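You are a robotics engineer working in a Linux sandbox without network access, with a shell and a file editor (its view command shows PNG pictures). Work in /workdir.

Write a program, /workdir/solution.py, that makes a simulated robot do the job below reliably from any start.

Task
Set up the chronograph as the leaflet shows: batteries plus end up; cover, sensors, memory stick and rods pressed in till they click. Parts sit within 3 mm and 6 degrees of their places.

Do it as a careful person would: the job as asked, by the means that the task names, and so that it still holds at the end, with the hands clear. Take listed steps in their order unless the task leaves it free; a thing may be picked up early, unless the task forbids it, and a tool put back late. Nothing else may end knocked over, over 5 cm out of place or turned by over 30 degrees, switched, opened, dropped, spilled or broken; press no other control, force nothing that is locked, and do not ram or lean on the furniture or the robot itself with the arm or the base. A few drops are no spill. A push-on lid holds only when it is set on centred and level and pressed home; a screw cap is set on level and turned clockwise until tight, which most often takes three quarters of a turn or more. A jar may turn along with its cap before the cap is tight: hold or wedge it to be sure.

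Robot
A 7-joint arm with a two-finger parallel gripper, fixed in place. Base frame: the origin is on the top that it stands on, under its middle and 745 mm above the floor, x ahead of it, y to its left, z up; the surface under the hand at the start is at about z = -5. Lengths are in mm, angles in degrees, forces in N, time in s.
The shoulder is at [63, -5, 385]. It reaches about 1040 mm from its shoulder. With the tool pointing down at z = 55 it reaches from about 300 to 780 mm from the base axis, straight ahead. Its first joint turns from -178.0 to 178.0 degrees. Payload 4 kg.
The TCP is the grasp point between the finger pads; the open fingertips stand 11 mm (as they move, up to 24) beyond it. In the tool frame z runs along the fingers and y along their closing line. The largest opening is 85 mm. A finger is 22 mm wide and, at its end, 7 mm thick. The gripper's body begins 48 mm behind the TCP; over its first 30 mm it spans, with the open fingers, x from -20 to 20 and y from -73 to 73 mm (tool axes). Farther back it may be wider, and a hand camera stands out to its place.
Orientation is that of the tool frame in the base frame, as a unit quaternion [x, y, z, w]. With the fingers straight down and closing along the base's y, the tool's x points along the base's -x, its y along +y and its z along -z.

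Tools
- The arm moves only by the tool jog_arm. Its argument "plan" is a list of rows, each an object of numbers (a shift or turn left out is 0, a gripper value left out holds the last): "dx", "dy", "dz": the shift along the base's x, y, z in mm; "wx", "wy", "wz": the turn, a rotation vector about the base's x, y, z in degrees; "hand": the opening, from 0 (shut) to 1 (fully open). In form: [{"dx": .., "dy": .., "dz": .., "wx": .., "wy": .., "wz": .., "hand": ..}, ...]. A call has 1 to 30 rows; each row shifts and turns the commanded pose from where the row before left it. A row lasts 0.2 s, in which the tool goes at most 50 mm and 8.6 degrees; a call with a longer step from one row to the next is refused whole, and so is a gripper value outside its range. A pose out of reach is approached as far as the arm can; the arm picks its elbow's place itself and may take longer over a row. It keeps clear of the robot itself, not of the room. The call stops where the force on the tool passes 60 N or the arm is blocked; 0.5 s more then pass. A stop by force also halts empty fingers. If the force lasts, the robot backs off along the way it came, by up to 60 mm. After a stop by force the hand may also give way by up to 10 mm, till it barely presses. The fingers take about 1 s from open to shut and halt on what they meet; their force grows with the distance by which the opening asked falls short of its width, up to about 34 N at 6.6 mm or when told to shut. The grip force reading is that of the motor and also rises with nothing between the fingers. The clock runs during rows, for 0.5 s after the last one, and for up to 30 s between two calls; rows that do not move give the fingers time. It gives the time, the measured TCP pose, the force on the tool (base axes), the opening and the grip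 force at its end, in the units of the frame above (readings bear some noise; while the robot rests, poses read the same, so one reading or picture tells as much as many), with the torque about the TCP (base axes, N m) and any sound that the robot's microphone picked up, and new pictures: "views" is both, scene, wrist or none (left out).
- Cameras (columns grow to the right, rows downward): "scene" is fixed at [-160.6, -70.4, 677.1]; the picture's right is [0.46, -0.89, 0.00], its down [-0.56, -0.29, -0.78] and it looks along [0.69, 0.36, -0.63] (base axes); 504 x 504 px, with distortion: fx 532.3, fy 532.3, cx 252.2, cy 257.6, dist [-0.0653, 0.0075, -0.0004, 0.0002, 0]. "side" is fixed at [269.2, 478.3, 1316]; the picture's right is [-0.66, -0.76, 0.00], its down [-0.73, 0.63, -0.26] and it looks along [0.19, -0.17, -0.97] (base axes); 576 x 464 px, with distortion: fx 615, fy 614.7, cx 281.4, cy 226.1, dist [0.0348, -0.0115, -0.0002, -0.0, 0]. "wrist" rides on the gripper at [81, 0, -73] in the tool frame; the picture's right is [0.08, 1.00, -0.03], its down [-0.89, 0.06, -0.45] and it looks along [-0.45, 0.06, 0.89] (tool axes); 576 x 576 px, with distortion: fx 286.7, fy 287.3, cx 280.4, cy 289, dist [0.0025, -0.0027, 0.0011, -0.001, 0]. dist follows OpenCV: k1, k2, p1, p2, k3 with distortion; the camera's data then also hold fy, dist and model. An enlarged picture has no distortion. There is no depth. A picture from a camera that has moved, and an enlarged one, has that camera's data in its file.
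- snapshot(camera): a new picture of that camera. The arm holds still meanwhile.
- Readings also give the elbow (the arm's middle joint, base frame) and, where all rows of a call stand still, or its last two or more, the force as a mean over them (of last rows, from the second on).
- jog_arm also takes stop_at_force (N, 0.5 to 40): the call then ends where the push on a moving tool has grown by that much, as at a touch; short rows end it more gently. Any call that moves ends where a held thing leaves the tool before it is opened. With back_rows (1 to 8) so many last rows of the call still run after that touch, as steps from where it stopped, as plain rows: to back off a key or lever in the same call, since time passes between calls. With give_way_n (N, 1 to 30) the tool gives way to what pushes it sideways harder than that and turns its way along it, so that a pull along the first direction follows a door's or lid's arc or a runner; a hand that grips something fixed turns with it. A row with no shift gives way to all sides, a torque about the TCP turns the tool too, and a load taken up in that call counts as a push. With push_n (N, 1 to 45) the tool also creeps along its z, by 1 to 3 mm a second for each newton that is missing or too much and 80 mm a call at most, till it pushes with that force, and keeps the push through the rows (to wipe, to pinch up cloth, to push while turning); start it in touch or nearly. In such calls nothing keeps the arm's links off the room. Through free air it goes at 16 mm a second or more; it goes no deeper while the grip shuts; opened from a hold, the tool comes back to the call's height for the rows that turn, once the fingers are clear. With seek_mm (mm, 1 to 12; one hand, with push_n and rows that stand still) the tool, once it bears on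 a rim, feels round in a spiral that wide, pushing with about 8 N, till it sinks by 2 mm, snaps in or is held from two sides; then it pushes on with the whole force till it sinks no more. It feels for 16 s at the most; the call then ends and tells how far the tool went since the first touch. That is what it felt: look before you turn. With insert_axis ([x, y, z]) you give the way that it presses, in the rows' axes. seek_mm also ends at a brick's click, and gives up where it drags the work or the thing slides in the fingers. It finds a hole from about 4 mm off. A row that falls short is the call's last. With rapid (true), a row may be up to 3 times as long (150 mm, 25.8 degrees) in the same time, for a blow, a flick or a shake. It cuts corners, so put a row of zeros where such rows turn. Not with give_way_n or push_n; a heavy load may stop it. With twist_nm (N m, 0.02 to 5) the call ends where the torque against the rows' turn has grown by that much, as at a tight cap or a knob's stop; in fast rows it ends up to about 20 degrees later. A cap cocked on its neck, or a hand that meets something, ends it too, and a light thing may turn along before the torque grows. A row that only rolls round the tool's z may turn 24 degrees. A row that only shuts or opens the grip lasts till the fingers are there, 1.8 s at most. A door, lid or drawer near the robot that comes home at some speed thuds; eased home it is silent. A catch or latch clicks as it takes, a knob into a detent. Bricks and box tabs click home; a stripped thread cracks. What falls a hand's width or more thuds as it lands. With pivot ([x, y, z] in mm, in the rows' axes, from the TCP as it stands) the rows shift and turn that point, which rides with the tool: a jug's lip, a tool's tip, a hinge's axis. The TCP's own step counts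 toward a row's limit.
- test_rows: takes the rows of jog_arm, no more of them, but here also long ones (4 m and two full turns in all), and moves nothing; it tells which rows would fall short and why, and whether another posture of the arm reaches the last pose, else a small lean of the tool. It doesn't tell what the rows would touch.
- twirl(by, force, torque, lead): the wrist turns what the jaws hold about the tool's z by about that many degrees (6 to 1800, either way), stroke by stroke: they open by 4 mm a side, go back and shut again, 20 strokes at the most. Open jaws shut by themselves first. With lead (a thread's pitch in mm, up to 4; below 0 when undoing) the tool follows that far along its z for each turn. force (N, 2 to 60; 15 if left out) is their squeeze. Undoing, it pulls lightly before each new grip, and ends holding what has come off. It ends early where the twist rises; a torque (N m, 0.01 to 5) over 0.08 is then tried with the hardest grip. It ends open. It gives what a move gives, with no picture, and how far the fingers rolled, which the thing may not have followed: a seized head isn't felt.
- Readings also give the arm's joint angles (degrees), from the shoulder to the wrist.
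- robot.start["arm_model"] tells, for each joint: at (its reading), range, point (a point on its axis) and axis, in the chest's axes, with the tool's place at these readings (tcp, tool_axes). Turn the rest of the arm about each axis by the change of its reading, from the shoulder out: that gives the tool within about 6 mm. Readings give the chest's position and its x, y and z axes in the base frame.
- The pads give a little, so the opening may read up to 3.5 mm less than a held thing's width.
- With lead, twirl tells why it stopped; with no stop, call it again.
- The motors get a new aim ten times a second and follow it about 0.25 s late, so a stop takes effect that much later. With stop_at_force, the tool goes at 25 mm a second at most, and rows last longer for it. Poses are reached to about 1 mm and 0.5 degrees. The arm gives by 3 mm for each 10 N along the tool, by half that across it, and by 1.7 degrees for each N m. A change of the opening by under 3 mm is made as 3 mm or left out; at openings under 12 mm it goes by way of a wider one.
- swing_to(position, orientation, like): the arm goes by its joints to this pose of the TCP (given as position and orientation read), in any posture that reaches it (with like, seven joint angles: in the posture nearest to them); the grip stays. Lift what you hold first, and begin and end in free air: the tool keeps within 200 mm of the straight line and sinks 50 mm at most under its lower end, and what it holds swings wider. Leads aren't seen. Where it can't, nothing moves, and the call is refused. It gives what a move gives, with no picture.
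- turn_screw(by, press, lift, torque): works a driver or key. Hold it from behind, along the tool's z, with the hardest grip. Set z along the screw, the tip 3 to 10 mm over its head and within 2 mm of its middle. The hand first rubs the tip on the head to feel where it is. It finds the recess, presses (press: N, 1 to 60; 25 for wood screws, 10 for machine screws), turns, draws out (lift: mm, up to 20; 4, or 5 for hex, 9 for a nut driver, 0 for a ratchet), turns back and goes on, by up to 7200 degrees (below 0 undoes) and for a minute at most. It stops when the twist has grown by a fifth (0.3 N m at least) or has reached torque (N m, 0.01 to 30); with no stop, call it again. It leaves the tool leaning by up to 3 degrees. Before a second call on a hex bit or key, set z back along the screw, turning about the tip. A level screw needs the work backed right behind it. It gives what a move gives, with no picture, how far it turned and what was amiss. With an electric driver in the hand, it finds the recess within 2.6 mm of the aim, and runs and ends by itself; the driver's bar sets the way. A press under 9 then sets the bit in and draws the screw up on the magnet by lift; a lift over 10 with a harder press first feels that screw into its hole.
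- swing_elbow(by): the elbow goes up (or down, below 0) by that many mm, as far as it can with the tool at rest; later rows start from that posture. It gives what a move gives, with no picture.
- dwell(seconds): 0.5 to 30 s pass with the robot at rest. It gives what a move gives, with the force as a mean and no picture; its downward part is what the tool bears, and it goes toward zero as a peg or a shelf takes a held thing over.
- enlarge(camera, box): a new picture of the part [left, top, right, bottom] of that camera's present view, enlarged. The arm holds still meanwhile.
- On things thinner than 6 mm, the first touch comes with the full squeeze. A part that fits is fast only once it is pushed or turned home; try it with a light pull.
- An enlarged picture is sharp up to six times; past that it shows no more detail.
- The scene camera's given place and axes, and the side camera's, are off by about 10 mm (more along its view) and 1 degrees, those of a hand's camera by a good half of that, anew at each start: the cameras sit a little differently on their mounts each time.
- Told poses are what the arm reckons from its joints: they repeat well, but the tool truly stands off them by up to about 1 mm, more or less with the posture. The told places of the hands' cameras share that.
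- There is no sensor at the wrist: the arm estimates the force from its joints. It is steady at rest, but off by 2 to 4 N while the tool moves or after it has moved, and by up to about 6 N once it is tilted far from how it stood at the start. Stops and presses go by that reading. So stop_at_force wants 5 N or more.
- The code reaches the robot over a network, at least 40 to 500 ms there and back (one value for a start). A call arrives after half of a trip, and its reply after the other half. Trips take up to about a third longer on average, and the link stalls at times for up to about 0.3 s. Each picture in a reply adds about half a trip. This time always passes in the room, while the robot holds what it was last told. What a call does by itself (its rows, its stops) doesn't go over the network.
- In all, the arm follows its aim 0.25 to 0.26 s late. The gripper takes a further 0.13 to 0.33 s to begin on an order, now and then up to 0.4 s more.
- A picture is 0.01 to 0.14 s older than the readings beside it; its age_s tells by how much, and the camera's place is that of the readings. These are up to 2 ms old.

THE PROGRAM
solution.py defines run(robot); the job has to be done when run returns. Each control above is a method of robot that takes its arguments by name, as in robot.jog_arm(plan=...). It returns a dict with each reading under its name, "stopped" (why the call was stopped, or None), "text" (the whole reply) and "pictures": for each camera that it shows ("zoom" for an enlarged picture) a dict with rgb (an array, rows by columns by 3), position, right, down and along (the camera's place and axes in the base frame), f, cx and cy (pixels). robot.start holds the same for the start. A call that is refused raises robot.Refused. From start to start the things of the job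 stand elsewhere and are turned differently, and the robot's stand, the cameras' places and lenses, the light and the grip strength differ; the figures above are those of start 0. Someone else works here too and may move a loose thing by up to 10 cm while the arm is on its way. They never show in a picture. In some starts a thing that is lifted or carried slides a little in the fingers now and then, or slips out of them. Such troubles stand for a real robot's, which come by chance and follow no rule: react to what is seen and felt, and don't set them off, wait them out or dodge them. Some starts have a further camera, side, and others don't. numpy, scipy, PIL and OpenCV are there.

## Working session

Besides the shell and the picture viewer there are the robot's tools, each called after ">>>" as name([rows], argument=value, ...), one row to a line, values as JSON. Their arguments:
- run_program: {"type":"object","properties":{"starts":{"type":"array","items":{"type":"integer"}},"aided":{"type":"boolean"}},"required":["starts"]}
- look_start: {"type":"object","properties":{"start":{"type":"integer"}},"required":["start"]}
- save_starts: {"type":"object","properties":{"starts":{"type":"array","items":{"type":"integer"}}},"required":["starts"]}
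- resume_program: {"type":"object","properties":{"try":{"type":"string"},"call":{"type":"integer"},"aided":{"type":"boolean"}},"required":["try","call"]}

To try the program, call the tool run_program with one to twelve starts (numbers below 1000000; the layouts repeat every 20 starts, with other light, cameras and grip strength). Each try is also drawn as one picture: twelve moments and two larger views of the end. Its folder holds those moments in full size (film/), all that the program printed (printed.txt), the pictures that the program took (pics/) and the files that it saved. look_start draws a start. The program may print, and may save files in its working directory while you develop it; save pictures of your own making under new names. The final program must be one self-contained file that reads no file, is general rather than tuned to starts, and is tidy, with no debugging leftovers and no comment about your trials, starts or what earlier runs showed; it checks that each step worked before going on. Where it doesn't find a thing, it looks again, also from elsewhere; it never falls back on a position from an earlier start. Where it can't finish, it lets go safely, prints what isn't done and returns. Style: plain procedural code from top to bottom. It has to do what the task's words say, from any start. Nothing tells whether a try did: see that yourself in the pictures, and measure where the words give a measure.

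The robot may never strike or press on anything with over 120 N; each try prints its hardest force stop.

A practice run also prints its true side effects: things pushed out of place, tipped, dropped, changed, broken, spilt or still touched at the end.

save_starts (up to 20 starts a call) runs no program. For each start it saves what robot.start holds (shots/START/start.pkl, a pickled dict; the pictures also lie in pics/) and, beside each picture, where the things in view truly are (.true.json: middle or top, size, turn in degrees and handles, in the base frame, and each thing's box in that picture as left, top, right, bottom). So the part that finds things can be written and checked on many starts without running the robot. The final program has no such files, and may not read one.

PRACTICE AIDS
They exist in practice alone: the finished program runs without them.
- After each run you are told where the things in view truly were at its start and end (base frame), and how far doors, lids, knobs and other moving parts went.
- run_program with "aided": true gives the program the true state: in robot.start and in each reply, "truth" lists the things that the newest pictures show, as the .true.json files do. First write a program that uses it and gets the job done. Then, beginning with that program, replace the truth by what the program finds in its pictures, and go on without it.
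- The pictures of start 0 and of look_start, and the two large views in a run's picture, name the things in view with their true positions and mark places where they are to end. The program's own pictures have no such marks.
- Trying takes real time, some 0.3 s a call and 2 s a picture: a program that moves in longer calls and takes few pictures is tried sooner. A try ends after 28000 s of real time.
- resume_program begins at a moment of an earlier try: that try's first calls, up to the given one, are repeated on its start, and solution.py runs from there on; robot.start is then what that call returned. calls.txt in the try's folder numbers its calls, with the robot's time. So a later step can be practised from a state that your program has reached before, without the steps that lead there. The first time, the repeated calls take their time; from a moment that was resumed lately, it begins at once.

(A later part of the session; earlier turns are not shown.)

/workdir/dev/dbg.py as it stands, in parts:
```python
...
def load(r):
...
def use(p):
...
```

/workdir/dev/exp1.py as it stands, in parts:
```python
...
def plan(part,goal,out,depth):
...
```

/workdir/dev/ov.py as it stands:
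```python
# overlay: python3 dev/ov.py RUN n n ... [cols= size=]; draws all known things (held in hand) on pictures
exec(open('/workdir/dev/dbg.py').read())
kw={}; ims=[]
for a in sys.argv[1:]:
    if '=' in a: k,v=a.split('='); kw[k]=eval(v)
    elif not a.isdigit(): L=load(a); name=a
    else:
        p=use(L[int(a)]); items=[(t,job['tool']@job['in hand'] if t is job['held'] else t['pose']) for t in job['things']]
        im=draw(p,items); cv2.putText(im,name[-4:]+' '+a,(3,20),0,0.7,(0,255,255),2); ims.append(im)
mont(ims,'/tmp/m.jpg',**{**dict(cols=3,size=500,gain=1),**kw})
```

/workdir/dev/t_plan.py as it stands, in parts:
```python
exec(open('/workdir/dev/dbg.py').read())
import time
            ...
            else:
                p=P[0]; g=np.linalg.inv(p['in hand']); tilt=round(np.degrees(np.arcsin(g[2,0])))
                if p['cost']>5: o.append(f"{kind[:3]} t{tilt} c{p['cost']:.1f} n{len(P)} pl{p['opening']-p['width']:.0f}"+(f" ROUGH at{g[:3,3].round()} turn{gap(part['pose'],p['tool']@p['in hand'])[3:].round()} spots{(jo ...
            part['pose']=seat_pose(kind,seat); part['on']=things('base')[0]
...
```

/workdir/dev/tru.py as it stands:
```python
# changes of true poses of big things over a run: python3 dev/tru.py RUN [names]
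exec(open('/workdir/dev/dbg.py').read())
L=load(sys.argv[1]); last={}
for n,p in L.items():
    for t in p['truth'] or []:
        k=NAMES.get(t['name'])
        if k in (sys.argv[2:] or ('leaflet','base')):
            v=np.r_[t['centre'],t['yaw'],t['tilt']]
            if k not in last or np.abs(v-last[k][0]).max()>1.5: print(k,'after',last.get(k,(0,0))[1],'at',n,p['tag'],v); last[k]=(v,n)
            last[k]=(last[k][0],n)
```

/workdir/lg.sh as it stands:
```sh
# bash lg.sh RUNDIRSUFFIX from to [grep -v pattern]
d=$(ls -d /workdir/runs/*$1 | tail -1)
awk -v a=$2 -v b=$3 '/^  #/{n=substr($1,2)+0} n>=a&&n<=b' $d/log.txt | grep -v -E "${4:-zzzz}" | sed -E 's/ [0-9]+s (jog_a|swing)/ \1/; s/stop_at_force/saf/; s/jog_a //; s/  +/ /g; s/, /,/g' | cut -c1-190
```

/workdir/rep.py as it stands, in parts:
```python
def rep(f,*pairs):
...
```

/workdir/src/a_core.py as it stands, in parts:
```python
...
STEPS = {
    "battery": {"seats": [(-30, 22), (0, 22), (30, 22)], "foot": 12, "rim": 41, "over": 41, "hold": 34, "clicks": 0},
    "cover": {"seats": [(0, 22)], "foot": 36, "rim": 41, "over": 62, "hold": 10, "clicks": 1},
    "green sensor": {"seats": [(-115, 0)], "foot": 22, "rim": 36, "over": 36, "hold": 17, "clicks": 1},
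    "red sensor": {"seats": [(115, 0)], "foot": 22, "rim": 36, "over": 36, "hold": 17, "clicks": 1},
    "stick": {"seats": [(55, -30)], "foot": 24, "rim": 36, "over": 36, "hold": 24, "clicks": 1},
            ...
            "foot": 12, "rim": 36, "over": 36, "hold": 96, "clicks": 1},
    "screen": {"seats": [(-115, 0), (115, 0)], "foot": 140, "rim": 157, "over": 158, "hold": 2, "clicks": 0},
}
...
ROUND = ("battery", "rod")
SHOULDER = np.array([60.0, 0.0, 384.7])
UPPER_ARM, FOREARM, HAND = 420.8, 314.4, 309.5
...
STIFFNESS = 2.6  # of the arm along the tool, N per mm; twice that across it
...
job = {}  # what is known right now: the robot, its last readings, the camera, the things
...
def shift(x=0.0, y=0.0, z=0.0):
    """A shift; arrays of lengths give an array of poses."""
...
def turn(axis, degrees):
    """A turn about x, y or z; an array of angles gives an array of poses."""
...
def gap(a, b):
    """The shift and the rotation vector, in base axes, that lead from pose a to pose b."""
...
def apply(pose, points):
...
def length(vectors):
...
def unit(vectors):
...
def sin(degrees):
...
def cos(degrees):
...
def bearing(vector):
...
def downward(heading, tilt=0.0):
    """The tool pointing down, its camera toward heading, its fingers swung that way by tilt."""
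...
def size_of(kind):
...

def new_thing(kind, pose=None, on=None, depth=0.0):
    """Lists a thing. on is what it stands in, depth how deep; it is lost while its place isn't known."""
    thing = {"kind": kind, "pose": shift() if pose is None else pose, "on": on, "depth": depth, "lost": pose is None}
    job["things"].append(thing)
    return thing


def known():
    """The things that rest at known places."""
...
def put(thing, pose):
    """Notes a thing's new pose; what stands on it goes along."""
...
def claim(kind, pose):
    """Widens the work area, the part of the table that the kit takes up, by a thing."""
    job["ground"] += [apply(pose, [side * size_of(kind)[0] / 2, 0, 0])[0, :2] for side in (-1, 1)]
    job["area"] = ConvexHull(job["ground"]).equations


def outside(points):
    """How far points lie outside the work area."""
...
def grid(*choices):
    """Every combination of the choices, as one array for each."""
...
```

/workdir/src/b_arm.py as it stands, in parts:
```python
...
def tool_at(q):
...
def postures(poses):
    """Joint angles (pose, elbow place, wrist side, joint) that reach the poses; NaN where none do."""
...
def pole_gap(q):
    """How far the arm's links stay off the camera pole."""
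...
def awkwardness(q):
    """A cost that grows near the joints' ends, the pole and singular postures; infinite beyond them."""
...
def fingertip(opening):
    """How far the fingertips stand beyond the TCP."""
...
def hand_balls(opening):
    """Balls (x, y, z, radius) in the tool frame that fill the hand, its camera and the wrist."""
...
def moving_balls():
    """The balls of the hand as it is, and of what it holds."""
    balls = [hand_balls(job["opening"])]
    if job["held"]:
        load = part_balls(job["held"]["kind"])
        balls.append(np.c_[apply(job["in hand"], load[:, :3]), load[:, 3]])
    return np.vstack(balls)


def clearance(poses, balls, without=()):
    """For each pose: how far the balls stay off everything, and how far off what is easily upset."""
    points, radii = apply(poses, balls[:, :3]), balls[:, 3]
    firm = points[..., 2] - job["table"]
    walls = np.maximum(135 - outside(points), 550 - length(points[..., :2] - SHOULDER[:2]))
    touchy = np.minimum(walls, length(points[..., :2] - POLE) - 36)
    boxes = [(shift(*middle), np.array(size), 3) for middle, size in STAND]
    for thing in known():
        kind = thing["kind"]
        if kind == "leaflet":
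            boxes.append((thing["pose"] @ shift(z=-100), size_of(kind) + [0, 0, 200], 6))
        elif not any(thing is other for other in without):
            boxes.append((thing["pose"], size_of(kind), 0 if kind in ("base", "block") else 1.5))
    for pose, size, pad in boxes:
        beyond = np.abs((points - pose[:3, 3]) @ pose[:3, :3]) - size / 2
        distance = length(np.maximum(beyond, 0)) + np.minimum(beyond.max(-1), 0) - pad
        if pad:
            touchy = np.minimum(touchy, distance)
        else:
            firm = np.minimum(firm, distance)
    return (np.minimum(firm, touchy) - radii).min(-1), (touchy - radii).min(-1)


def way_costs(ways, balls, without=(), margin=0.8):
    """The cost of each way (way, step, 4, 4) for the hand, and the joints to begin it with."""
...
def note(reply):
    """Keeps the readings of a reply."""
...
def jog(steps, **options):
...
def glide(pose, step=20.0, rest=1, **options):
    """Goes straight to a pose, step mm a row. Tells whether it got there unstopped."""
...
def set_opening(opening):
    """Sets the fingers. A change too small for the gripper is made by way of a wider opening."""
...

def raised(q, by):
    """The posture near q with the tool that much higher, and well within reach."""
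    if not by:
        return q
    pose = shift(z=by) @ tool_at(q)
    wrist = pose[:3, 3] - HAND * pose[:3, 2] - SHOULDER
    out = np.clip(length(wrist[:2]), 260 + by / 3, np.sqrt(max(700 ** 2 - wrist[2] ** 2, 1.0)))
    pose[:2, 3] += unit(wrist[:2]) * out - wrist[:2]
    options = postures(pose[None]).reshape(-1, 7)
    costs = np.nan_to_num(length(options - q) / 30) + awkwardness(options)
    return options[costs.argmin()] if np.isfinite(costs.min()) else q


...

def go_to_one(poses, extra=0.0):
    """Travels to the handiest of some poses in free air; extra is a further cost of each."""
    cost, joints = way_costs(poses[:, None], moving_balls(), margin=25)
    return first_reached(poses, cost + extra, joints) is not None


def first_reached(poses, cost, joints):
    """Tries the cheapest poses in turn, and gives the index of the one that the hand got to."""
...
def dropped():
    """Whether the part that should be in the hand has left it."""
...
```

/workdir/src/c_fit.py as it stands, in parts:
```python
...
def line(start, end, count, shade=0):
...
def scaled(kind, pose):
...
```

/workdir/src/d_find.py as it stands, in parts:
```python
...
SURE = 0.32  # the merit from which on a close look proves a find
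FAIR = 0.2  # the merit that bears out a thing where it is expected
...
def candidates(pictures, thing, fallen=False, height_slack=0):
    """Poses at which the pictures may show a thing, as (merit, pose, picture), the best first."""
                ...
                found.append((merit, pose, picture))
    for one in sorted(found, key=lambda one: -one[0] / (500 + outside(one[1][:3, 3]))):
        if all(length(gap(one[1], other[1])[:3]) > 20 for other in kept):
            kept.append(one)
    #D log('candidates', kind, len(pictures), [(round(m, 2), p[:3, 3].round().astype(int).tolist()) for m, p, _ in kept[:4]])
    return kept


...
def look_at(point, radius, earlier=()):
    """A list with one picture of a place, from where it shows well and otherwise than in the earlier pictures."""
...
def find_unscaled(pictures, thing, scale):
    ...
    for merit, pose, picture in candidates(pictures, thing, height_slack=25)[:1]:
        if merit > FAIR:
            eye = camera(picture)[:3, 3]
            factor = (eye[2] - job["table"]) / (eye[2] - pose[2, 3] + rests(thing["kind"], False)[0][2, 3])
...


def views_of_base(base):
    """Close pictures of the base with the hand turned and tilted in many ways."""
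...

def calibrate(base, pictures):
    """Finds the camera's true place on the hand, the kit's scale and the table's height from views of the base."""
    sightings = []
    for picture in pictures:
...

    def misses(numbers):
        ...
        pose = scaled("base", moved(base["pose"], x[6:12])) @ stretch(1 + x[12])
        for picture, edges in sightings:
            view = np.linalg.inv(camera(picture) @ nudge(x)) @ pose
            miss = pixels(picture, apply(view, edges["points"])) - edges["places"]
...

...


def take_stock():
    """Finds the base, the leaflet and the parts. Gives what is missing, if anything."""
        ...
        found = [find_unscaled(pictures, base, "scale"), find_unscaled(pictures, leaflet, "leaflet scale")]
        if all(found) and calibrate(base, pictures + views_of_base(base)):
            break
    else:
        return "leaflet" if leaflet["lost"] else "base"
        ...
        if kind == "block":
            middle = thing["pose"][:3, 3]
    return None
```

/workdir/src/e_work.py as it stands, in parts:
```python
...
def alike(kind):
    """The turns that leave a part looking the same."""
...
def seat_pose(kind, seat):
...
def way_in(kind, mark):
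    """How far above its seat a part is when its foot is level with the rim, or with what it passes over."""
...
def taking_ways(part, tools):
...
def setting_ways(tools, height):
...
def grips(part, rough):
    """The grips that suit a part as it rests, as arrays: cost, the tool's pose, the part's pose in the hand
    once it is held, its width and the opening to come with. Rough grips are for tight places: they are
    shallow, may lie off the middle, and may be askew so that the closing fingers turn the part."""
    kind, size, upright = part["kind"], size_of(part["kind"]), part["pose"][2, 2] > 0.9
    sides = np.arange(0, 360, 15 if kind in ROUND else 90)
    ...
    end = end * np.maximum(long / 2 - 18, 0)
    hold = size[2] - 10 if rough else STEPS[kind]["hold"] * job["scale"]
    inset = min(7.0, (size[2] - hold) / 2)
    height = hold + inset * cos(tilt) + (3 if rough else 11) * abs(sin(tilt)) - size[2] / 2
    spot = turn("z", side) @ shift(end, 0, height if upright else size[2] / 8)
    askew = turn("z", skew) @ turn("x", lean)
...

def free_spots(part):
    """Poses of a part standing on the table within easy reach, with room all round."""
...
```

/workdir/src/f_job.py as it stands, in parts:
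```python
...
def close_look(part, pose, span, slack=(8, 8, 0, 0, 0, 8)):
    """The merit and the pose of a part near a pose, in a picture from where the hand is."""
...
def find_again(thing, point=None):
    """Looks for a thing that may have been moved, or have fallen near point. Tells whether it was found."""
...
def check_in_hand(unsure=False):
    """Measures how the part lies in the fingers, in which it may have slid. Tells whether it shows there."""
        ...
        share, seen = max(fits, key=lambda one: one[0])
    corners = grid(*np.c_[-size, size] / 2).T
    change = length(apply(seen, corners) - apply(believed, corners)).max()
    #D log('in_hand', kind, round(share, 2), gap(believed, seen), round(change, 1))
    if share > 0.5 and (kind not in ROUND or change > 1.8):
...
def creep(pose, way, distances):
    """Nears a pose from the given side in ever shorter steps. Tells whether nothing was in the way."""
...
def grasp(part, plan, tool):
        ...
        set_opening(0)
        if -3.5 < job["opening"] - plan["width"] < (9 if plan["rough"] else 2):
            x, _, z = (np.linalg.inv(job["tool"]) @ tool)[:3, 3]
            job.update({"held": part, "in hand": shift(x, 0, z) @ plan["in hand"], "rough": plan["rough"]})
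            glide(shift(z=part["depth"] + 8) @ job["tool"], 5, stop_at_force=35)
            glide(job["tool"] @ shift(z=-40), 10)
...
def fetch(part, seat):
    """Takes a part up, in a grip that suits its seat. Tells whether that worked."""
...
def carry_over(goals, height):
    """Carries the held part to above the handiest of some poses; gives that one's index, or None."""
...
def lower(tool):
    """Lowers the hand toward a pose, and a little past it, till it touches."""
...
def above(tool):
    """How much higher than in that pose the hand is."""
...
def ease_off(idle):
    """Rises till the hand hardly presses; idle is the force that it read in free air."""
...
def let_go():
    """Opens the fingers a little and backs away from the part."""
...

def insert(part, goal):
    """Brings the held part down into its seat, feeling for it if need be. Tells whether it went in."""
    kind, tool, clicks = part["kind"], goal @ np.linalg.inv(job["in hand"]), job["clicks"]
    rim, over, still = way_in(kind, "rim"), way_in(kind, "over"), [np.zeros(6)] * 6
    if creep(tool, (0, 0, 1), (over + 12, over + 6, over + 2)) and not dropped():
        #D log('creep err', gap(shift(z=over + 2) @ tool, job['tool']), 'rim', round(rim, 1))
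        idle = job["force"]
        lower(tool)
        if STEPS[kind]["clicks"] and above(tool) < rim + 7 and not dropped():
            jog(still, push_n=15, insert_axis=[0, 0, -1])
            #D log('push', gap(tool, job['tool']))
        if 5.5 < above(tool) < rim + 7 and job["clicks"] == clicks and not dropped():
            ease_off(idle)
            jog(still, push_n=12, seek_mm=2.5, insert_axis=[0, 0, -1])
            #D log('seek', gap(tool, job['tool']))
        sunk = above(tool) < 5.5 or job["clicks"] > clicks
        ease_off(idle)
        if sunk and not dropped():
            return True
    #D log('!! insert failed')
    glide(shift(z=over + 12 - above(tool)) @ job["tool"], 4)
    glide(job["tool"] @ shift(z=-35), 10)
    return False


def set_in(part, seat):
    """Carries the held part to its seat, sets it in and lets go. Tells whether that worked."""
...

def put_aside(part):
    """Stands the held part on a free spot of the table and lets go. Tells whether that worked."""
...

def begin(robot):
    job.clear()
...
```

```bash
cd /workdir && cat > /tmp/e1.py <<'P'
import sys; sys.path.insert(0,'/workdir')
from rep import rep
rep('a_core.py',
'''    job["ground"] += [apply(pose, [side * size_of(kind)[0] / 2, 0, 0])[0, :2] for side in (-1, 1)]
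''','''    job["ground"] += list(apply(pose, corners(kind) * [1, kind != "leaflet", 1])[:, :2])
''',
'''def new_thing(''','''def corners(kind):
    return grid((-0.5, 0.5), (-0.5, 0.5), (-0.5, 0.5)).T * size_of(kind)


def new_thing(''',
'"foot": 140, "rim": 157','"foot": 141.5, "rim": 157',
'[(-115, 0)], "foot": 22','[(-115, 0)], "foot": 23','[(115, 0)], "foot": 22','[(115, 0)], "foot": 23')
rep('b_arm.py',
'size_of(kind) + [0, 0, 200], 6))','size_of(kind) + [0, 0, 200], 15))',
('def raised(q, by):','def go_to_one'),'''def drawn_back(q, by, slant):
    """The posture near q, well within reach, with the tool drawn that far up, or slantwise back as it points."""
    pose = tool_at(q)
    pose[:3, 3] += by * unit(np.r_[-slant * pose[:2, 2], 1])
    wrist = pose[:3, 3] - HAND * pose[:3, 2] - SHOULDER
    out = np.clip(length(wrist[:2]), 260 + by / 3, np.sqrt(max(700 ** 2 - wrist[2] ** 2, 1.0)))
    pose[:2, 3] += unit(wrist[:2]) * out - wrist[:2]
    options = postures(pose[None]).reshape(-1, 7)
    costs = np.nan_to_num(length(options - q) / 30) + awkwardness(options)
    return options[costs.argmin()] if np.isfinite(costs.min()) else q


def swings_clear(a, b, balls, ends, wanted):
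    """Whether the hand has the wanted room on the swing from posture a to b; near the ends less will do."""
    q = np.linspace(a, b, int(np.abs(b - a).max() / 2) + 8)
    poses = tool_at(q)
    need = np.min([room + wanted / 180 * length(poses[:, :3, 3] - place) for place, room in ends], axis=0)
    return (np.all(clearance(poses, balls)[0] > np.minimum(need, wanted))
            and pole_gap(q).min() > min(0, pole_gap(a) - 1))


def swing(q, pose):
    """Swings to a posture, in pieces that each keep near a straight line."""
    line_of_tool = tool_at(np.linspace(job["joints"], q, 21))[:, :3, 3]
    bulge = line_of_tool - np.linspace(line_of_tool[0], line_of_tool[-1], 21)
    if length(bulge).max() > 130 or line_of_tool[:, 2].min() < line_of_tool[[0, -1], 2].min() - 30:
        half_way = (job["joints"] + q) / 2
        return swing(half_way, tool_at(half_way)) and swing(q, pose)
    note(job["robot"].swing_to(position=pose[:3, 3].tolist(), like=q.tolist(),
                               orientation=Rotation.from_matrix(pose[:3, :3]).as_quat().tolist()))
    return length(gap(job["tool"], pose)) < 4 and not dropped()


def travel(pose, q):
    """Takes the hand, with what it holds, over everything to a pose. Tells whether it got there."""
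    balls, refusals = moving_balls(), 0
    ends = [(end[:3, 3], clearance(end, balls)[0] - 2) for end in (tool_at(job["joints"]), pose)]
    detours = [(0, 0)] + [(by, slant) for slant in (0, 3) for by in (40, 90, 150, 220, 300)]
    routes = [(wanted, first, second) for wanted in (22, 8) for first in detours for second in detours]
    for wanted, first, second in sorted(routes, key=lambda route: (-route[0], sum(route[1] + route[2]))):
        stops = [drawn_back(end, *detour) for end, detour in ((job["joints"], first), (q, second)) if detour[0]]
        if all(swings_clear(a, b, balls, ends, wanted) for a, b in zip([job["joints"]] + stops, stops + [q])):
            try:
                return all(swing(stop, tool_at(stop)) for stop in stops) and swing(q, pose)
            except job["robot"].Refused:
                refusals += 1
                if refusals > 3:
                    break
    #D log('!! no route', ends)
    return False


''')
rep('d_find.py',
'''    for one in sorted(found, key=lambda one: -one[0] / (500 + outside(one[1][:3, 3]))):
        if all(length(gap(one[1], other[1])[:3]) > 20 for other in kept):
            kept.append(one)
''','''    taken = [other["pose"] for other in known() if other["kind"] == kind and other is not thing]
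    for one in sorted(found, key=lambda one: -one[0] / (500 + outside(one[1][:3, 3]))):
        if all(length(gap(one[1], pose)[:3]) > (10 if kind in ROUND else 20) for pose in taken):
            kept.append(one)
            taken.append(one[1])
''',
'''def calibrate(base, pictures):
    """Finds the camera's true place on the hand, the kit's scale and the table's height from views of the base."""
''','''def calibrate(base, pictures, felt=None):
    """Finds the camera's true place on the hand, the kit's scale and the table's height from views of the base.

    felt is the height of the base's top, where that is known by touch.
    """
''',
'''        for picture, edges in sightings:
            view =''','''        rows.append([0 if felt is None else 10 * (apply(pose, [0, 0, 18])[0, 2] - felt)])
        for picture, edges in sightings:
            view =''',
'''        if all(found) and calibrate(base, pictures + views_of_base(base)):
            break
''','''        base_views = pictures + views_of_base(base) if all(found) else []
        if calibrate(base, base_views):
            break
''',
'''            middle = thing["pose"][:3, 3]
    return None
''','''            middle = thing["pose"][:3, 3]
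    settle_heights(base, base_views)
    return None
''',
'''def take_stock():''','''def settle_heights(base, pictures):
    """Feels the height of the base's top, and corrects the camera and all heights by it."""
    spot, table = apply(scaled("base", base["pose"]), [74, 5, 18])[0], job["table"]
    tool, _ = touch(spot, base)
    if tool is not None:
        felt = spot[2] + above(tool)
        glide(shift(z=50) @ tool, 10)
        calibrate(base, pictures, felt)
        #D log('felt', felt - spot[2], job['table'] - table)
        for thing in job["things"]:
            if thing is not base:
                thing["pose"] = shift(z=job["table"] - table) @ thing["pose"]


def take_stock():''')
rep('e_work.py',
('    """The grips that suit a part','    kind, size, upright'),'''    """The grips that suit a part as it rests, as arrays: cost, the tool's pose, the part's width and the opening
    to come with. Rough grips are for tight places: they are shallow, may lie off the middle and may be askew."""
''',
'''    hold = size[2] - 10 if rough else STEPS[kind]["hold"] * job["scale"]
    inset = min(7.0, (size[2] - hold) / 2)
''','''    hold = size[2] - 10 - width / 2 * abs(sin(lean)) if rough else STEPS[kind]["hold"] * job["scale"]
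    inset = np.minimum(7.0, (size[2] - hold) / 2)
''',
('    spot = turn("z", side) @ shift(end','def free_spots'),'''    spot = part["pose"] @ turn("z", side) @ shift(end, 0, height if upright else size[2] / 8)
    tools = spot @ turn("z", skew) @ turn("x", lean) @ downward(0, tilt)
    opening = (width + 22 * abs(sin(skew))) / cos(skew) + 20 * abs(sin(lean)) + play
    lowest = (tools[:, 2, 3] + inset * tools[:, 2, 2] - 11 * abs(tools[:, 2, 0])
              - (opening / 2 + 7) * abs(tools[:, 2, 1]))
    too_low = np.maximum(0, apply(part["pose"], corners(kind))[:, 2].min() + 1.6 - lowest)
    tools = tools @ shift(z=inset - fingertip(np.minimum(width, 85)) + too_low / np.minimum(tools[:, 2, 2], -0.5))
    cost = abs(tilt) / 15 + (tilt / 25) ** 2 + abs(end) / 20 + (skew / 16) ** 2 + (lean / 10) ** 2 + 18 / play
    usable = (abs(spot[:, 2, 1]) < 0.14) & (tools[:, 2, 2] < -0.5) & (opening < 85) & (rough * too_low < 3)
    return [values[usable] for values in (cost, tools, width, np.ceil(opening))]


def plans(part, seat):
    """Ways to take a part, the best first. Those that don't let it go straight to its seat count as dear."""
    kind, found = part["kind"], []
    may_be_rough = part["pose"][2, 2] > 0.9 and kind not in ROUND and not part["on"]
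    for rough in (False, True)[:1 + may_be_rough]:
        costs, tools, widths, openings = grips(part, rough)
        joints = np.zeros((len(costs), 7))
        for opening in np.unique(openings):
            these = openings == opening
            cost, joints[these] = way_costs(taking_ways(part, tools[these]), hand_balls(opening), [part])
            costs[these] += cost
        setting = {}
        for i in np.argsort(costs):
            if not costs[i] < min([plan["cost"] for plan in found] + [np.inf]) + 1.5:
                break
            grip = np.linalg.inv(part["pose"]) @ tools[i]
            key = tuple(np.round(grip[2] if kind in ROUND else grip.ravel(), 2))
            if key not in setting and not rough:
                ways = setting_ways(seat_pose(kind, seat) @ alike(kind) @ grip, way_in(kind, "over"))
                setting[key] = way_costs(ways, hand_balls(widths[i] + 9), [part])[0].min()
            found.append({"cost": costs[i] + min(setting.get(key, 15), 15), "tool": tools[i], "joints": joints[i],
                          "width": widths[i], "opening": openings[i], "rough": rough})
        if any(plan["cost"] < 18 for plan in found):
            break
    return sorted(found, key=lambda plan: plan["cost"])


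''')
P
python3 /tmp/e1.py && cat > /tmp/e2.py <<'P'
import sys; sys.path.insert(0,'/workdir')
from rep import rep
rep('f_job.py',
'''    corners = grid(*np.c_[-size, size] / 2).T
    change = length(apply(seen, corners) - apply(believed, corners)).max()
''','''    change = length(apply(seen, corners(kind)) - apply(believed, corners(kind))).max()
''',
('        if -3.5 < job["opening"] - plan["width"]','            glide(shift(z=part["depth"]'),
'''        if plan["width"] - 3.5 < job["opening"] < (plan["opening"] - 2 if plan["rough"] else plan["width"] + 2):
            centred = shift(y=-(np.linalg.inv(job["tool"]) @ tool)[1, 3]) @ np.linalg.inv(job["tool"]) @ part["pose"]
            job.update({"held": part, "in hand": centred, "rough": plan["rough"]})
''',
'''                if merit > FAIR:
                    put(part, pose)''','''                if merit > (FAIR if part["on"] or attempt else SURE):
                    put(part, pose)''',
('def insert(part, goal):','def set_in('),'''def insert(part, goal):
    """Brings the held part down into its seat, feeling for it if need be. Tells whether it went in."""
    kind, tool, clicks = part["kind"], goal @ np.linalg.inv(job["in hand"]), job["clicks"]
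    rim, over, still = way_in(kind, "rim"), way_in(kind, "over"), [np.zeros(6)] * 6
    if creep(tool, (0, 0, 1), (over + 12, over + 6, over + 2)) and not dropped():
        #D log('creep err', gap(shift(z=over + 2) @ tool, job['tool']), 'rim', round(rim, 1))
        idle = job["force"]
        lower(tool)
        if rim - 4 < above(tool) < rim + 7 and not dropped():
            ease_off(idle)
            jog(still, push_n=12, seek_mm=2.5, insert_axis=[0, 0, -1])
            #D log('seek', gap(tool, job['tool']))
        entered = above(tool) < max(rim - 2.5, 5) or job["clicks"] > clicks
        if entered and above(tool) > 2 and job["clicks"] == clicks and not dropped():
            jog(still, push_n=15, insert_axis=[0, 0, -1])
            #D log('push', gap(tool, job['tool']))
        ease_off(idle)
        if entered and not dropped():
            return True
    #D log('!! insert failed')
    glide(shift(z=over + 12 - above(tool)) @ job["tool"], 4)
    glide(job["tool"] @ shift(z=-35), 10)
    return False


''',
('def put_aside(part):','def begin('),'''def set_down(pose):
    """Lowers the held part toward a pose till it touches, and lets go."""
    tool = pose @ np.linalg.inv(job["in hand"])
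    if creep(tool, (0, 0, 1), (12,)):
        idle = job["force"]
        lower(tool)
        ease_off(idle)
    let_go()


def put_aside(part):
    """Stands the held part on a free spot of the table and lets go. Tells whether that worked."""
    spots = free_spots(part)
    #D log('!! put_aside', len(spots))
    index = carry_over(spots, 0) if len(spots) else None
    if index is None:
        return False
    if not job["rough"]:
        check_in_hand()
    set_down(spots[index])
    part["pose"] = spots[index]
    return True


# ---------------------------------------------------------------- making a part fast

def touch(point, thing):
    """Sets the shut fingers on a thing from above. Gives the tool's pose that would have them at that point,
    or None if there is no way to it, and the force that was read in free air."""
    heading, tilt = grid(bearing(job["tool"][:, 0]) + np.arange(0, 360, 30), (0, 12, -12, 24, -24))
    tools = shift(*point) @ downward(heading, tilt) @ shift(9 * np.sign(tilt), 0, -fingertip(0))
    ways = np.stack([shift(z=40) @ tools, shift(z=2) @ tools], axis=1)
    cost, joints = way_costs(ways, hand_balls(0), [thing])
    set_opening(0)
    index = first_reached(ways[:, 0], cost + abs(tilt) / 6, joints)
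    #D log('touch', thing['kind'], index is not None and tilt[index])
    if index is None:
        return None, None
    creep(tools[index], (0, 0, 1), (20, 14))
    idle = job["force"]
    lower(tools[index])
    return tools[index], idle


def press_home(part):
    """Presses on a part's top, harder and harder, till it clicks or, having no catch, is all the way down.
    Tells whether it went home."""
    catch, clicks, sunk = STEPS[part["kind"]]["clicks"], job["clicks"], np.zeros(6)
    tool, idle = touch(apply(part["pose"], [0, 0, size_of(part["kind"])[2] / 2])[0], part)
    if tool is None:
        return False
    for _ in range(16):
        push, proud = job["force"] - idle, above(tool)
        home = job["clicks"] > clicks if catch else abs(proud) < 2
        if home or proud < -3 or push[2] > (15 if not catch else 38 if proud > 3 else 44):
            break
        step = np.r_[(push[:2] / 2).clip(-5, 5), -5.5, 0, 0, 0] / STIFFNESS
        jog([step / 2] * 2 + [np.zeros(6)] * 2)
        sunk += step
    #D log('pressed', gap(tool, job['tool']), job['force'] - idle, home)
    jog([-sunk / 5] * 5)
    glide(shift(z=50) @ tool, 10)
    return home


def sits_right(part):
    """Whether a picture shows the part in its seat."""
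    pictures = []
    for _ in range(4):
        merit, pose = close_look(part, part["pose"], 3, (2, 2, 0, 0, 0, 3))
        off = gap(part["pose"], pose)
        if merit > FAIR and length(off[:3]) < 3 and length(off[3:]) < 6:
            return True
        pictures += look_at(part["pose"][:3, 3], 100, pictures)
    return False


# ---------------------------------------------------------------- the job

def mount(kind, seat):
    """Takes a loose part of that kind to a seat and makes it fast there. Tells whether that worked."""
    loose = [part for part in job["things"] if part["kind"] == kind and part["on"] is not job["base"]]
    part = max(loose, key=lambda part: abs(length(part["pose"][:2, 3] - SHOULDER[:2]) - 450))
    clicks = job["clicks"]
    for _ in range(6):
        if not fetch(part, seat):
            return False
        if not job["rough"] and not dropped():
            check_in_hand()
        if not job["rough"] and set_in(part, seat):
            home = job["clicks"] > clicks or press_home(part) or press_home(part)
            if home and (STEPS[kind]["clicks"] or sits_right(part)):
                #D log('SEATED', kind)
                return True
            #D log('!! NOT SEATED', kind, home)
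            continue
        if not dropped() and not put_aside(part) and not dropped():
            return False
        #D log('!! dropped' if dropped() else 'aside')
        below = np.r_[job["tool"][:2, 3], job["table"]]
        job["held"] = None
        if not find_again(part, below):
            return False
    return False


''',
'''    if job["held"]:
        put_aside(job["held"])
''','''    if job["held"] and not put_aside(job["held"]):
        pose = job["tool"] @ job["in hand"]
        set_down(shift(z=job["table"] - apply(pose, corners(job["held"]["kind"]))[:, 2].min()) @ pose)
''')
P
python3 /tmp/e2.py && sed -i "s/g=np.linalg.inv(p\['in hand'\])/g=np.linalg.inv(part['pose'])@p['tool']/; s/ turn{gap(part\['pose'\],p\['tool'\]@p\['in hand'\])\[3:\].round()}/ y{g[:3,1].round(2)}/" dev/t_plan.py && ls /tmp/cal22.pkl && (python3 dev/t_plan.py "range(20,30)" & python3 dev/t_plan.py "range(30,40)"; wait)
```

```text
/tmp/cal22.pkl
30 bat t40 c7.4 n10 pl13 3
20  3
21 gre t30 c6.4 n2 pl13 3
31 cov t-30 c23.0 n285 pl13 ROUGH at[-9.  2. 28.] y[0.24 0.97 0.  ] spots[[519.0, -265.0], [398.0, 304.0], [110.0, -286.0], [550.0, -239.0]] q[ 64.  47.  15. 134.   1.  29.  22.]; sti t-20 c5.2 n6 pl12 4
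22 cov t-29 c24.2 n304 pl17 ROUGH at[ 7.  5. 22.] y[ 0.24 -0.95  0.21] spots[[402.0, -197.0], [380.0, -232.0], [375.0, -153.0], [350.0, -196.0]] q[-46.  50. -15. 133.   5.  29. -45.]; scr t-10 c5.1 n10 pl13 4
32 scr t-10 c6.6 n4 pl7 3
33  3
23 gre t-10 c28.4 n3 pl37 ROUGH at[-1. -4. 25.] y[-0.75 -0.63 -0.21] spots[[542.0, -51.0], [575.0, 0.0], [534.0, -101.0], [587.0, -55.0]] q[ -4.  80.   0.  20. -16.  82. -29.] 4
34 scr t0 c5.9 n4 pl7 3
24 cov t-29 c31.4 n22 pl40 ROUGH at[-4.  7. 23.] y[ 0.63  0.75 -0.21] spots[[185.0, -437.0], [428.0, 267.0], [105.0, -317.0], [145.0, -401.0]] q[ 35.  48.   0. 126.  -9.  38.  21.] 4
35 bat t-30 c5.6 n14 pl12; red t-30 c5.7 n5 pl13 3
25  3
36 red t40 c7.6 n2 pl13 3
26 cov t-30 c6.4 n9 pl13; scr t10 c5.1 n10 pl12 3
37  3
27  3
38 cov t-30 c5.5 n7 pl13; scr t-20 c5.5 n5 pl13 3
28  3
39 scr t-20 c5.1 n6 pl13 3
29 bat t-30 c5.5 n19 pl13; red t-40 c7.4 n4 pl12 3
```

```bash
cd /workdir && python3 dev/tru.py 012_start23 leaflet "green sensor" | head -12; bash lg.sh 012_start23 171 183; python3 dev/ov.py 012_start23 175 183 cols=2 size=500
```

```text
green sensor after 0 at 3 survey/take_stock/run [776.  52.  11.  13.   0.]
leaflet after 0 at 15 survey/take_stock/run [581. 197. 125. -31.   0.]
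leaflet after 175 at 183 look_at/find_again [590. 210. 125. -26.   0.]
green sensor after 197 at 205 look_at/find_again [775.  51.  11.  15.   0.]
green sensor after 208 at 215 check_in_hand/mount [775.  51.  59.  29.   0.]
leaflet after 208 at 215 check_in_hand/mount [592. 213. 125. -25.   0.]
green sensor after 215 at 218 check_in_hand/put_aside [587. -54.  58.  90.   1.]
green sensor after 218 at 226 close_look/fetch [588. -55.  11.  90.   0.]
green sensor after 226 at 233 check_in_hand/mount [588. -55.  59.  90.   0.]
green sensor after 233 at 236 check_base/set_in [288. 168.  91. 147.   0.]
green sensor after 238 at 259 close_look/sits_right [289. 168.  33. 147.   0.]
 #171 pic look_at/sits_right
!! NOT SEATED cover False False
== fetch green sensor (-115,0) [10.4,10.4,10.4]
 #172 d=[0,0,0] -> [401.2,183.7,311.9] F [0.1,-0.2,-1.0] w 49.6
 #173 swing -> [748.0,49.0,192.5] F [-1.5,0.7,-0.1] w 49.6 q [ 4 65 2 36 -2 79 -53]
 #174 swing -> [775.8,51.2,102.9] F [-2.0,-0.1,-3.7] w 49.6 q [ 4 77 2 25 -2 78 -53]
 #175 pic close_look/fetch
close_look green sensor 0.45 [-1.01 0.65 0. 0. 0. -0.38]
 #176 saf=12 d=[-0.3,0.7,-42.6] -> [776.1,51.8,60.4] F [-0.9,0.3,-1.0] w 49.6
 #177 saf=12 d=[-0.7,-0.3,-16.3] -> [775.8,51.6,44.1] F [-0.1,0.3,0.3] w 49.6
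 #178 saf=12 d=[-0.4,-0.1,-6.0] -> [775.2,51.5,38.5] F [-0.2,0.9,0.3] w 49.6
creep err [-0.17 -0.03 0.44 -0.16 0.2 0.07]
 #179 d=[0,0,0] -> [775.6,52.1,39.6] F [-0.2,0.8,1.7] w 40.8
!! grasp failed 40.8 28.509637947644254
 #180 d=[0,0,0] -> [775.1,51.4,38.4] F [0.1,0.3,0.2] w 50.0
 #181 d=[0.3,0.1,64.7] -> [775.5,52.2,102.8] F [-0.1,0.7,-0.8] w 50.0
!! find_again green sensor
 #182 swing -> [771.4,43.2,283.7] F [-2.3,0.4,0.7] w 50.0 q [ 7 56 0 40 7 74 -38]
 #183 pic look_at/find_again
 merit 0.56 [ 0.72 -0.75 -0. 0. 0. 0.81]
== fetch green sensor (-115,0) [10.4,10.4,10.4]
```

```bash
cd /workdir && python3 - <<'P'
exec(open('/workdir/dev/dbg.py').read())
L=load('012_start23'); p=use(L[175])
t=[t for t in p['truth'] if 'leaflet' in t['name']][0]; print(t); print(size_of('leaflet'))
lf=[t for t in job['things'] if t['kind']=='leaflet'][0]
tool=shift(z=-64.4)@job['tool']
B=hand_balls(50); P=apply(np.linalg.inv(lf['pose'])@tool,B[:,:3])
print(np.linalg.inv(lf['pose'])@tool)
for b,q in zip(B,P):
    if q[0]-b[3]<222 and q[2]-b[3]<30: print(b,q)
P
```

```text
{'name': 'chronograph leaflet', 'centre': [581.0, 197.0, 125.0], 'size': [406.0, 186.0, 256.0], 'yaw': -31.0, 'tilt': 0, 'foot_top_z': [-3.0, 254.0]}
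[409.95 319.64   2.03]
[[  0.95  -0.33  -0.   245.49]
 [ -0.19  -0.55  -0.81 -88.5 ]
 [  0.26   0.77  -0.59 -27.4 ]
 [  0.     0.     0.     1.  ]]
[-6.   32.   -1.23  7.5 ] [ 229.39 -104.05   -3.74]
[ -6.    32.   -12.23   7.5 ] [229.39 -95.13   2.7 ]
[ -6.    43.   -27.23  13.  ] [225.82 -89.05  19.91]
[  0.    46.   -45.23  19.  ] [230.52 -77.26  34.33]
[  0.  22. -72.  22.] [238.36 -42.28  31.6 ]
[   0.    0. -112.   43.] [245.56   2.33  38.14]
[   0.    0. -150.   46.] [245.59  33.15  60.38]
```

View /tmp/m.jpg

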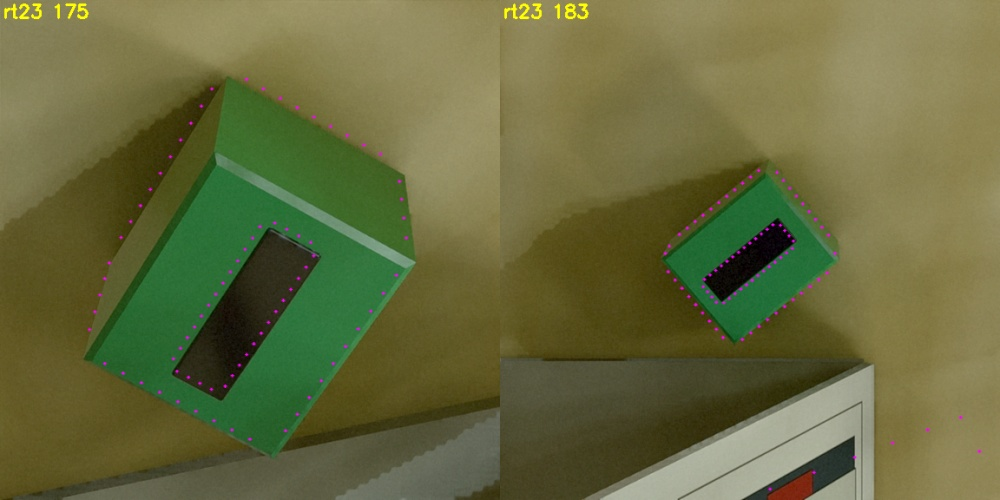

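```bash
cd /workdir && sed -n 172,178p runs/012_start23/calls.txt | cut -c1-150; cat > solution.py <<'P'
def run(robot):
    def show(r):
        t=[t for t in r['truth'] if 'leaflet' in t['name']]
        print(r['position'],r['contact_force'],r['gripper_width'],[(x['centre'],x['yaw']) for x in t])
    for i in range(6):
        show(robot.jog_arm(plan=[{'dz':-5.35}]*2,views='wrist'))
    show(robot.jog_arm(plan=[{'hand':0}],views='both'))
    show(robot.jog_arm(plan=[{'hand':50/85}],views='wrist'))
    show(robot.jog_arm(plan=[{'dz':9.2}]*7,views='wrist'))
P
```

```text
172 322.7 s jog_arm
173 329.4 s swing_to
174 330.8 s swing_to
175 331.0 s enlarge
176 334.0 s jog_arm
177 336.8 s jog_arm
178 338.7 s jog_arm
```

>>> resume_program(try="012_start23", call=175, aided=true)

```text
start 23: the program ran to its end; ended at 344 s after 9 calls; force stops 0; side effects: none; picture: runs/014_start23/film.png
truly, at the start (base frame, mm): chronograph base middle [381.0, 109.0, 16.0], turned -33.0 degrees; battery middle [513.0, -21.0, 21.0], turned 141.0 degrees; battery middle [720.0, -291.0, 21.0], turned -13.0 degrees; battery middle [585.0, -41.0, 21.0], turned -67.0 degrees; light screen middle [778.0, -250.0, 4.0], turned -111.0 degrees; light screen middle [445.0, -217.0, 4.0], turned -33.0 degrees; green sensor middle [776.0, 52.0, 11.0], turned 13.0 degrees; red sensor middle [596.0, -376.0, 11.0], turned -177.0 degrees; battery cover middle [422.0, -78.0, 12.0], turned -71.0 degrees; memory stick middle [658.0, -251.0, 30.0], turned 149.0 degrees; screen rod middle [615.0, -221.0, 70.0], turned -109.0 degrees; screen rod middle [645.0, -178.0, 70.0], turned 28.0 degrees; screen rod middle [675.0, -135.0, 70.0], turned -57.0 degrees; screen rod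 middle [705.0, -93.0, 70.0], turned 106.0 degrees; chronograph leaflet middle [581.0, 197.0, 125.0], turned -31.0 degrees; chronograph parts block middle [681.0, -172.0, 8.0], turned -35.0 degrees
truly, at the end (base frame, mm): chronograph base middle [381.0, 109.0, 16.0], turned -33.0 degrees; battery middle [416.0, 111.0, 32.0], turned 107.0 degrees; battery middle [369.0, 142.0, 32.0], turned 44.0 degrees; battery middle [392.0, 126.0, 32.0], turned -100.0 degrees; light screen middle [778.0, -250.0, 4.0], turned -111.0 degrees; light screen middle [445.0, -217.0, 4.0], turned -33.0 degrees; green sensor middle [775.0, 52.0, 11.0], turned 14.0 degrees; red sensor middle [596.0, -376.0, 11.0], turned -177.0 degrees; battery cover middle [395.0, 129.0, 50.0], turned -33.0 degrees; memory stick middle [658.0, -251.0, 30.0], turned 149.0 degrees; screen rod middle [615.0, -221.0, 70.0], turned -109.0 degrees; screen rod middle [645.0, -178.0, 70.0], turned 28.0 degrees; screen rod middle [675.0, -135.0, 70.0], turned -57.0 degrees; screen rod middle [705.0, -93.0, 70.0], turned 106.0 degrees; chronograph leaflet middle [589.0, 209.0, 125.0], turned -26.0 degrees; chronograph parts block middle [681.0, -172.0, 8.0], turned -35.0 degrees
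truly, parts that move: blind slat turns from -2 (shut) to 82 (open) degrees: 0 at the start, 0 to 0 on the way, 0 at the end
[776.8, 50.8, 92.7] [-1.0, 0.6, -0.5] 49.6 [([582.0, 197.0, 125.0], -31.0)]
[776.1, 50.6, 81.3] [-1.3, 0.2, -1.9] 49.6 [([583.0, 199.0, 125.0], -30.0)]
[776.7, 51.1, 71.3] [-0.1, -1.3, -0.3] 49.6 [([585.0, 202.0, 125.0], -29.0)]
[776.1, 50.9, 60.3] [-0.8, -0.1, -1.6] 49.6 [([587.0, 204.0, 125.0], -28.0)]
[776.3, 50.4, 49.7] [-0.3, 1.7, -0.8] 49.6 [([588.0, 207.0, 125.0], -27.0)]
[776.4, 50.5, 39.8] [-0.6, 1.3, -1.5] 49.6 [([589.0, 209.0, 125.0], -26.0)]
[776.5, 50.5, 40.0] [-0.6, 1.5, -1.1] 40.4 [([589.0, 209.0, 125.0], -26.0)]
[776.4, 50.5, 39.9] [-0.6, 1.5, -1.5] 49.6 [([589.0, 209.0, 125.0], -26.0)]
[776.2, 51.1, 104.0] [-0.2, 1.4, -1.0] 49.6 [([589.0, 209.0, 125.0], -26.0)]
```

```bash
cd /workdir && ls runs/014_start23/pics runs/014_start23/film | tail -32 | tr '\n' ' '; python3 - <<'P'
import cv2,glob,numpy as np
F=sorted(glob.glob('/workdir/runs/014_start23/pics/*scene.png')+glob.glob('/workdir/runs/014_start23/pics/*side.png'))[-2:]+sorted(glob.glob('/workdir/runs/014_start23/film/*'))[7:8]
print(F)
ims=[cv2.imread(f) for f in F]; ims=[cv2.resize(i,None,fx=520/i.shape[0],fy=520/i.shape[0]) for i in ims]
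cv2.imwrite('/tmp/m.jpg',np.hstack(ims))
P
```

```text
04_109s.png 05_132s.png 06_158s.png 07_191s.png 08_228s.png 09_269s.png 10_319s.png 11_344s.png  runs/014_start23/pics: 206_zoom.json 206_zoom.png 207_wrist.json 207_wrist.png 208_wrist.json 208_wrist.png 209_wrist.json 209_wrist.png 210_wrist.json 210_wrist.png 212_wrist.json 212_wrist.png 213_wrist.json 213_wrist.png 214_scene.json 214_scene.png 214_wrist.json 214_wrist.png 215_wrist.json 215_wrist.png 216_wrist.json 216_wrist.png ['/workdir/runs/014_start23/pics/214_scene.png', '/workdir/runs/014_start23/film/07_191s.png']
```

View /tmp/m.jpg

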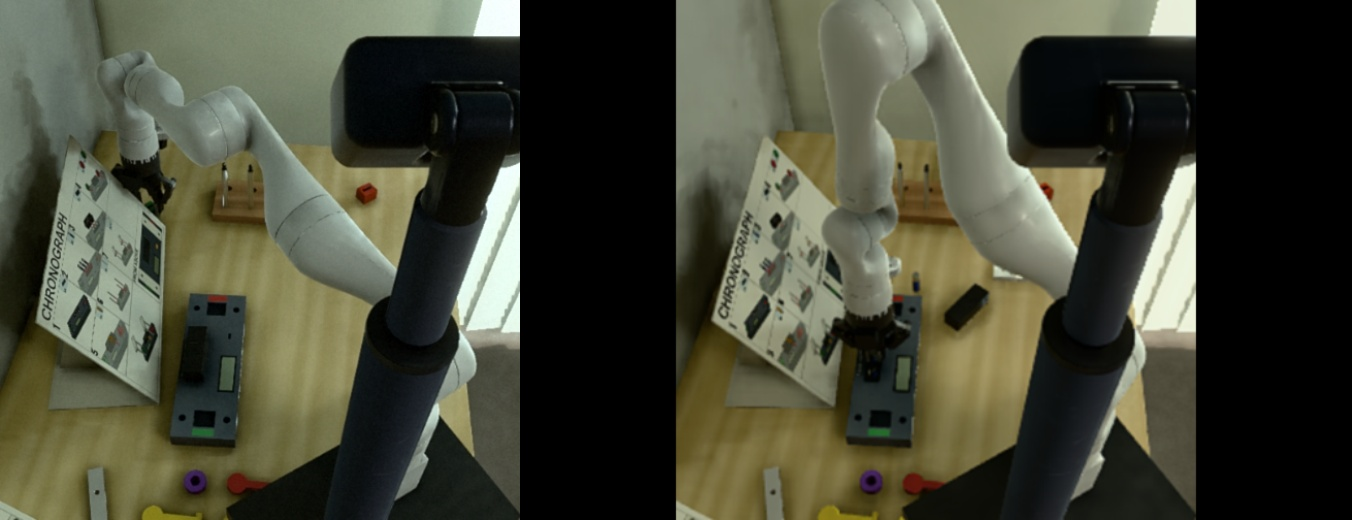

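```bash
cd /workdir && cat > solution.py <<'P'
import numpy as np
def run(robot):
    def leaf(r): return np.array([t for t in r['truth'] if 'leaflet' in t['name']][0]['centre'])
    def probe(name,side=0,back=0,wz=0,hand=50):
        d=side*np.array([.857,-.515])+back*np.array([.515,.857])
        robot.jog_arm(plan=[{'dz':10}]*3+[{'hand':hand/85}])
        r=robot.jog_arm(plan=[{'dx':d[0]/8,'dy':d[1]/8,'wz':wz/8}]*8,views='wrist'); a=leaf(r); n=0
        for i in range(8):
            r=robot.jog_arm(plan=[{'dz':-10}],views='wrist'); n+=1
            if np.abs(leaf(r)-a).max()>0.5: break
        print(name,r['position'],leaf(r)-a,leaf(r))
        robot.jog_arm(plan=[{'dz':10}]*n+[{'dx':-d[0]/8,'dy':-d[1]/8,'wz':-wz/8}]*8)
        if name!='last': robot.jog_arm(plan=[{'dz':-10}]*3)
    probe('side+12',side=12,back=-4)
    probe('closed',hand=0)
    probe('rot+40',wz=40)
    probe('last',wz=-40)
P
```

```text
(no output)
```

>>> resume_program(try="012_start23", call=175, aided=true)

```text
start 23: the program ran to its end; ended at 392 s after 41 calls; force stops 0; side effects: none; picture: runs/015_start23/film.png
truly, at the start (base frame, mm): chronograph base middle [381.0, 109.0, 16.0], turned -33.0 degrees; battery middle [513.0, -21.0, 21.0], turned 141.0 degrees; battery middle [720.0, -291.0, 21.0], turned -13.0 degrees; battery middle [585.0, -41.0, 21.0], turned -67.0 degrees; light screen middle [778.0, -250.0, 4.0], turned -111.0 degrees; light screen middle [445.0, -217.0, 4.0], turned -33.0 degrees; green sensor middle [776.0, 52.0, 11.0], turned 13.0 degrees; red sensor middle [596.0, -376.0, 11.0], turned -177.0 degrees; battery cover middle [422.0, -78.0, 12.0], turned -71.0 degrees; memory stick middle [658.0, -251.0, 30.0], turned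 149.0 degrees; screen rod middle [615.0, -221.0, 70.0], turned -109.0 degrees; screen rod middle [645.0, -178.0, 70.0], turned 28.0 degrees; screen rod middle [675.0, -135.0, 70.0], turned -57.0 degrees; screen rod middle [705.0, -93.0, 70.0], turned 106.0 degrees; chronograph leaflet middle [581.0, 197.0, 125.0], turned -31.0 degrees; chronograph parts block middle [681.0, -172.0, 8.0], turned -35.0 degrees
truly, at the end (base frame, mm): chronograph base middle [381.0, 109.0, 16.0], turned -33.0 degrees; light screen middle [778.0, -250.0, 4.0], turned -111.0 degrees; light screen middle [445.0, -217.0, 4.0], turned -33.0 degrees; green sensor middle [776.0, 52.0, 11.0], turned 13.0 degrees; red sensor middle [596.0, -376.0, 11.0], turned -177.0 degrees; battery cover middle [395.0, 129.0, 50.0], turned -33.0 degrees; memory stick middle [658.0, -251.0, 30.0], turned 149.0 degrees; screen rod middle [615.0, -221.0, 70.0], turned -109.0 degrees; screen rod middle [645.0, -178.0, 70.0], turned 28.0 degrees; screen rod middle [675.0, -135.0, 70.0], turned -57.0 degrees; screen rod middle [705.0, -93.0, 70.0], turned 106.0 degrees; chronograph leaflet middle [581.0, 202.0, 125.0], turned -30.0 degrees; chronograph parts block middle [681.0, -172.0, 8.0], turned -35.0 degrees
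side+12 [784.1, 40.9, 53.1] [0. 0. 0.] [581. 197. 125.]
closed [776.3, 50.5, 82.4] [1. 3. 0.] [582. 200. 125.]
rot+40 [776.5, 51.1, 54.2] [0. 0. 0.] [582. 200. 125.]
last [776.0, 51.1, 82.9] [-1.  1.  0.] [581. 201. 125.]
```

```bash
cd /workdir && cat > solution.py <<'P'
import numpy as np, cv2
def run(robot):
    def leaf(r): return np.array([t for t in r['truth'] if 'leaflet' in t['name']][0]['centre'])
    r=robot.jog_arm(plan=[{'dz':-6}]*2,views='wrist'); print(leaf(r),r['joint angles'])
    p=robot.enlarge(camera='scene',box=[40,40,230,230])['pictures']['zoom']; cv2.imwrite('z.png',p['rgb'][:,:,::-1])
    robot.jog_arm(plan=[{'dz':6}]*2)
    robot.jog_arm(plan=[{'dx':10.3,'dy':-6.2}]*2)
    robot.jog_arm(plan=[{'dz':-10}]*5)
    for wz in (0,20,20,20,20,20):
        r=robot.jog_arm(plan=[{'wz':wz/4}]*4,views='wrist'); a=leaf(r); n=0
        for i in range(12):
            r=robot.jog_arm(plan=[{'dx':-.857*4,'dy':.515*4}],views='wrist'); n+=1
            if np.abs(leaf(r)-a).max()>0.5: break
        print(wz,(np.array(r['position'])-leaf(r))[:2]@np.array([[.857,.515],[-.515,.857]]),leaf(r)-a,r['joint angles'])
        robot.jog_arm(plan=[{'dx':.857*4,'dy':-.515*4}]*n)
P
```

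```text
(no output)
```

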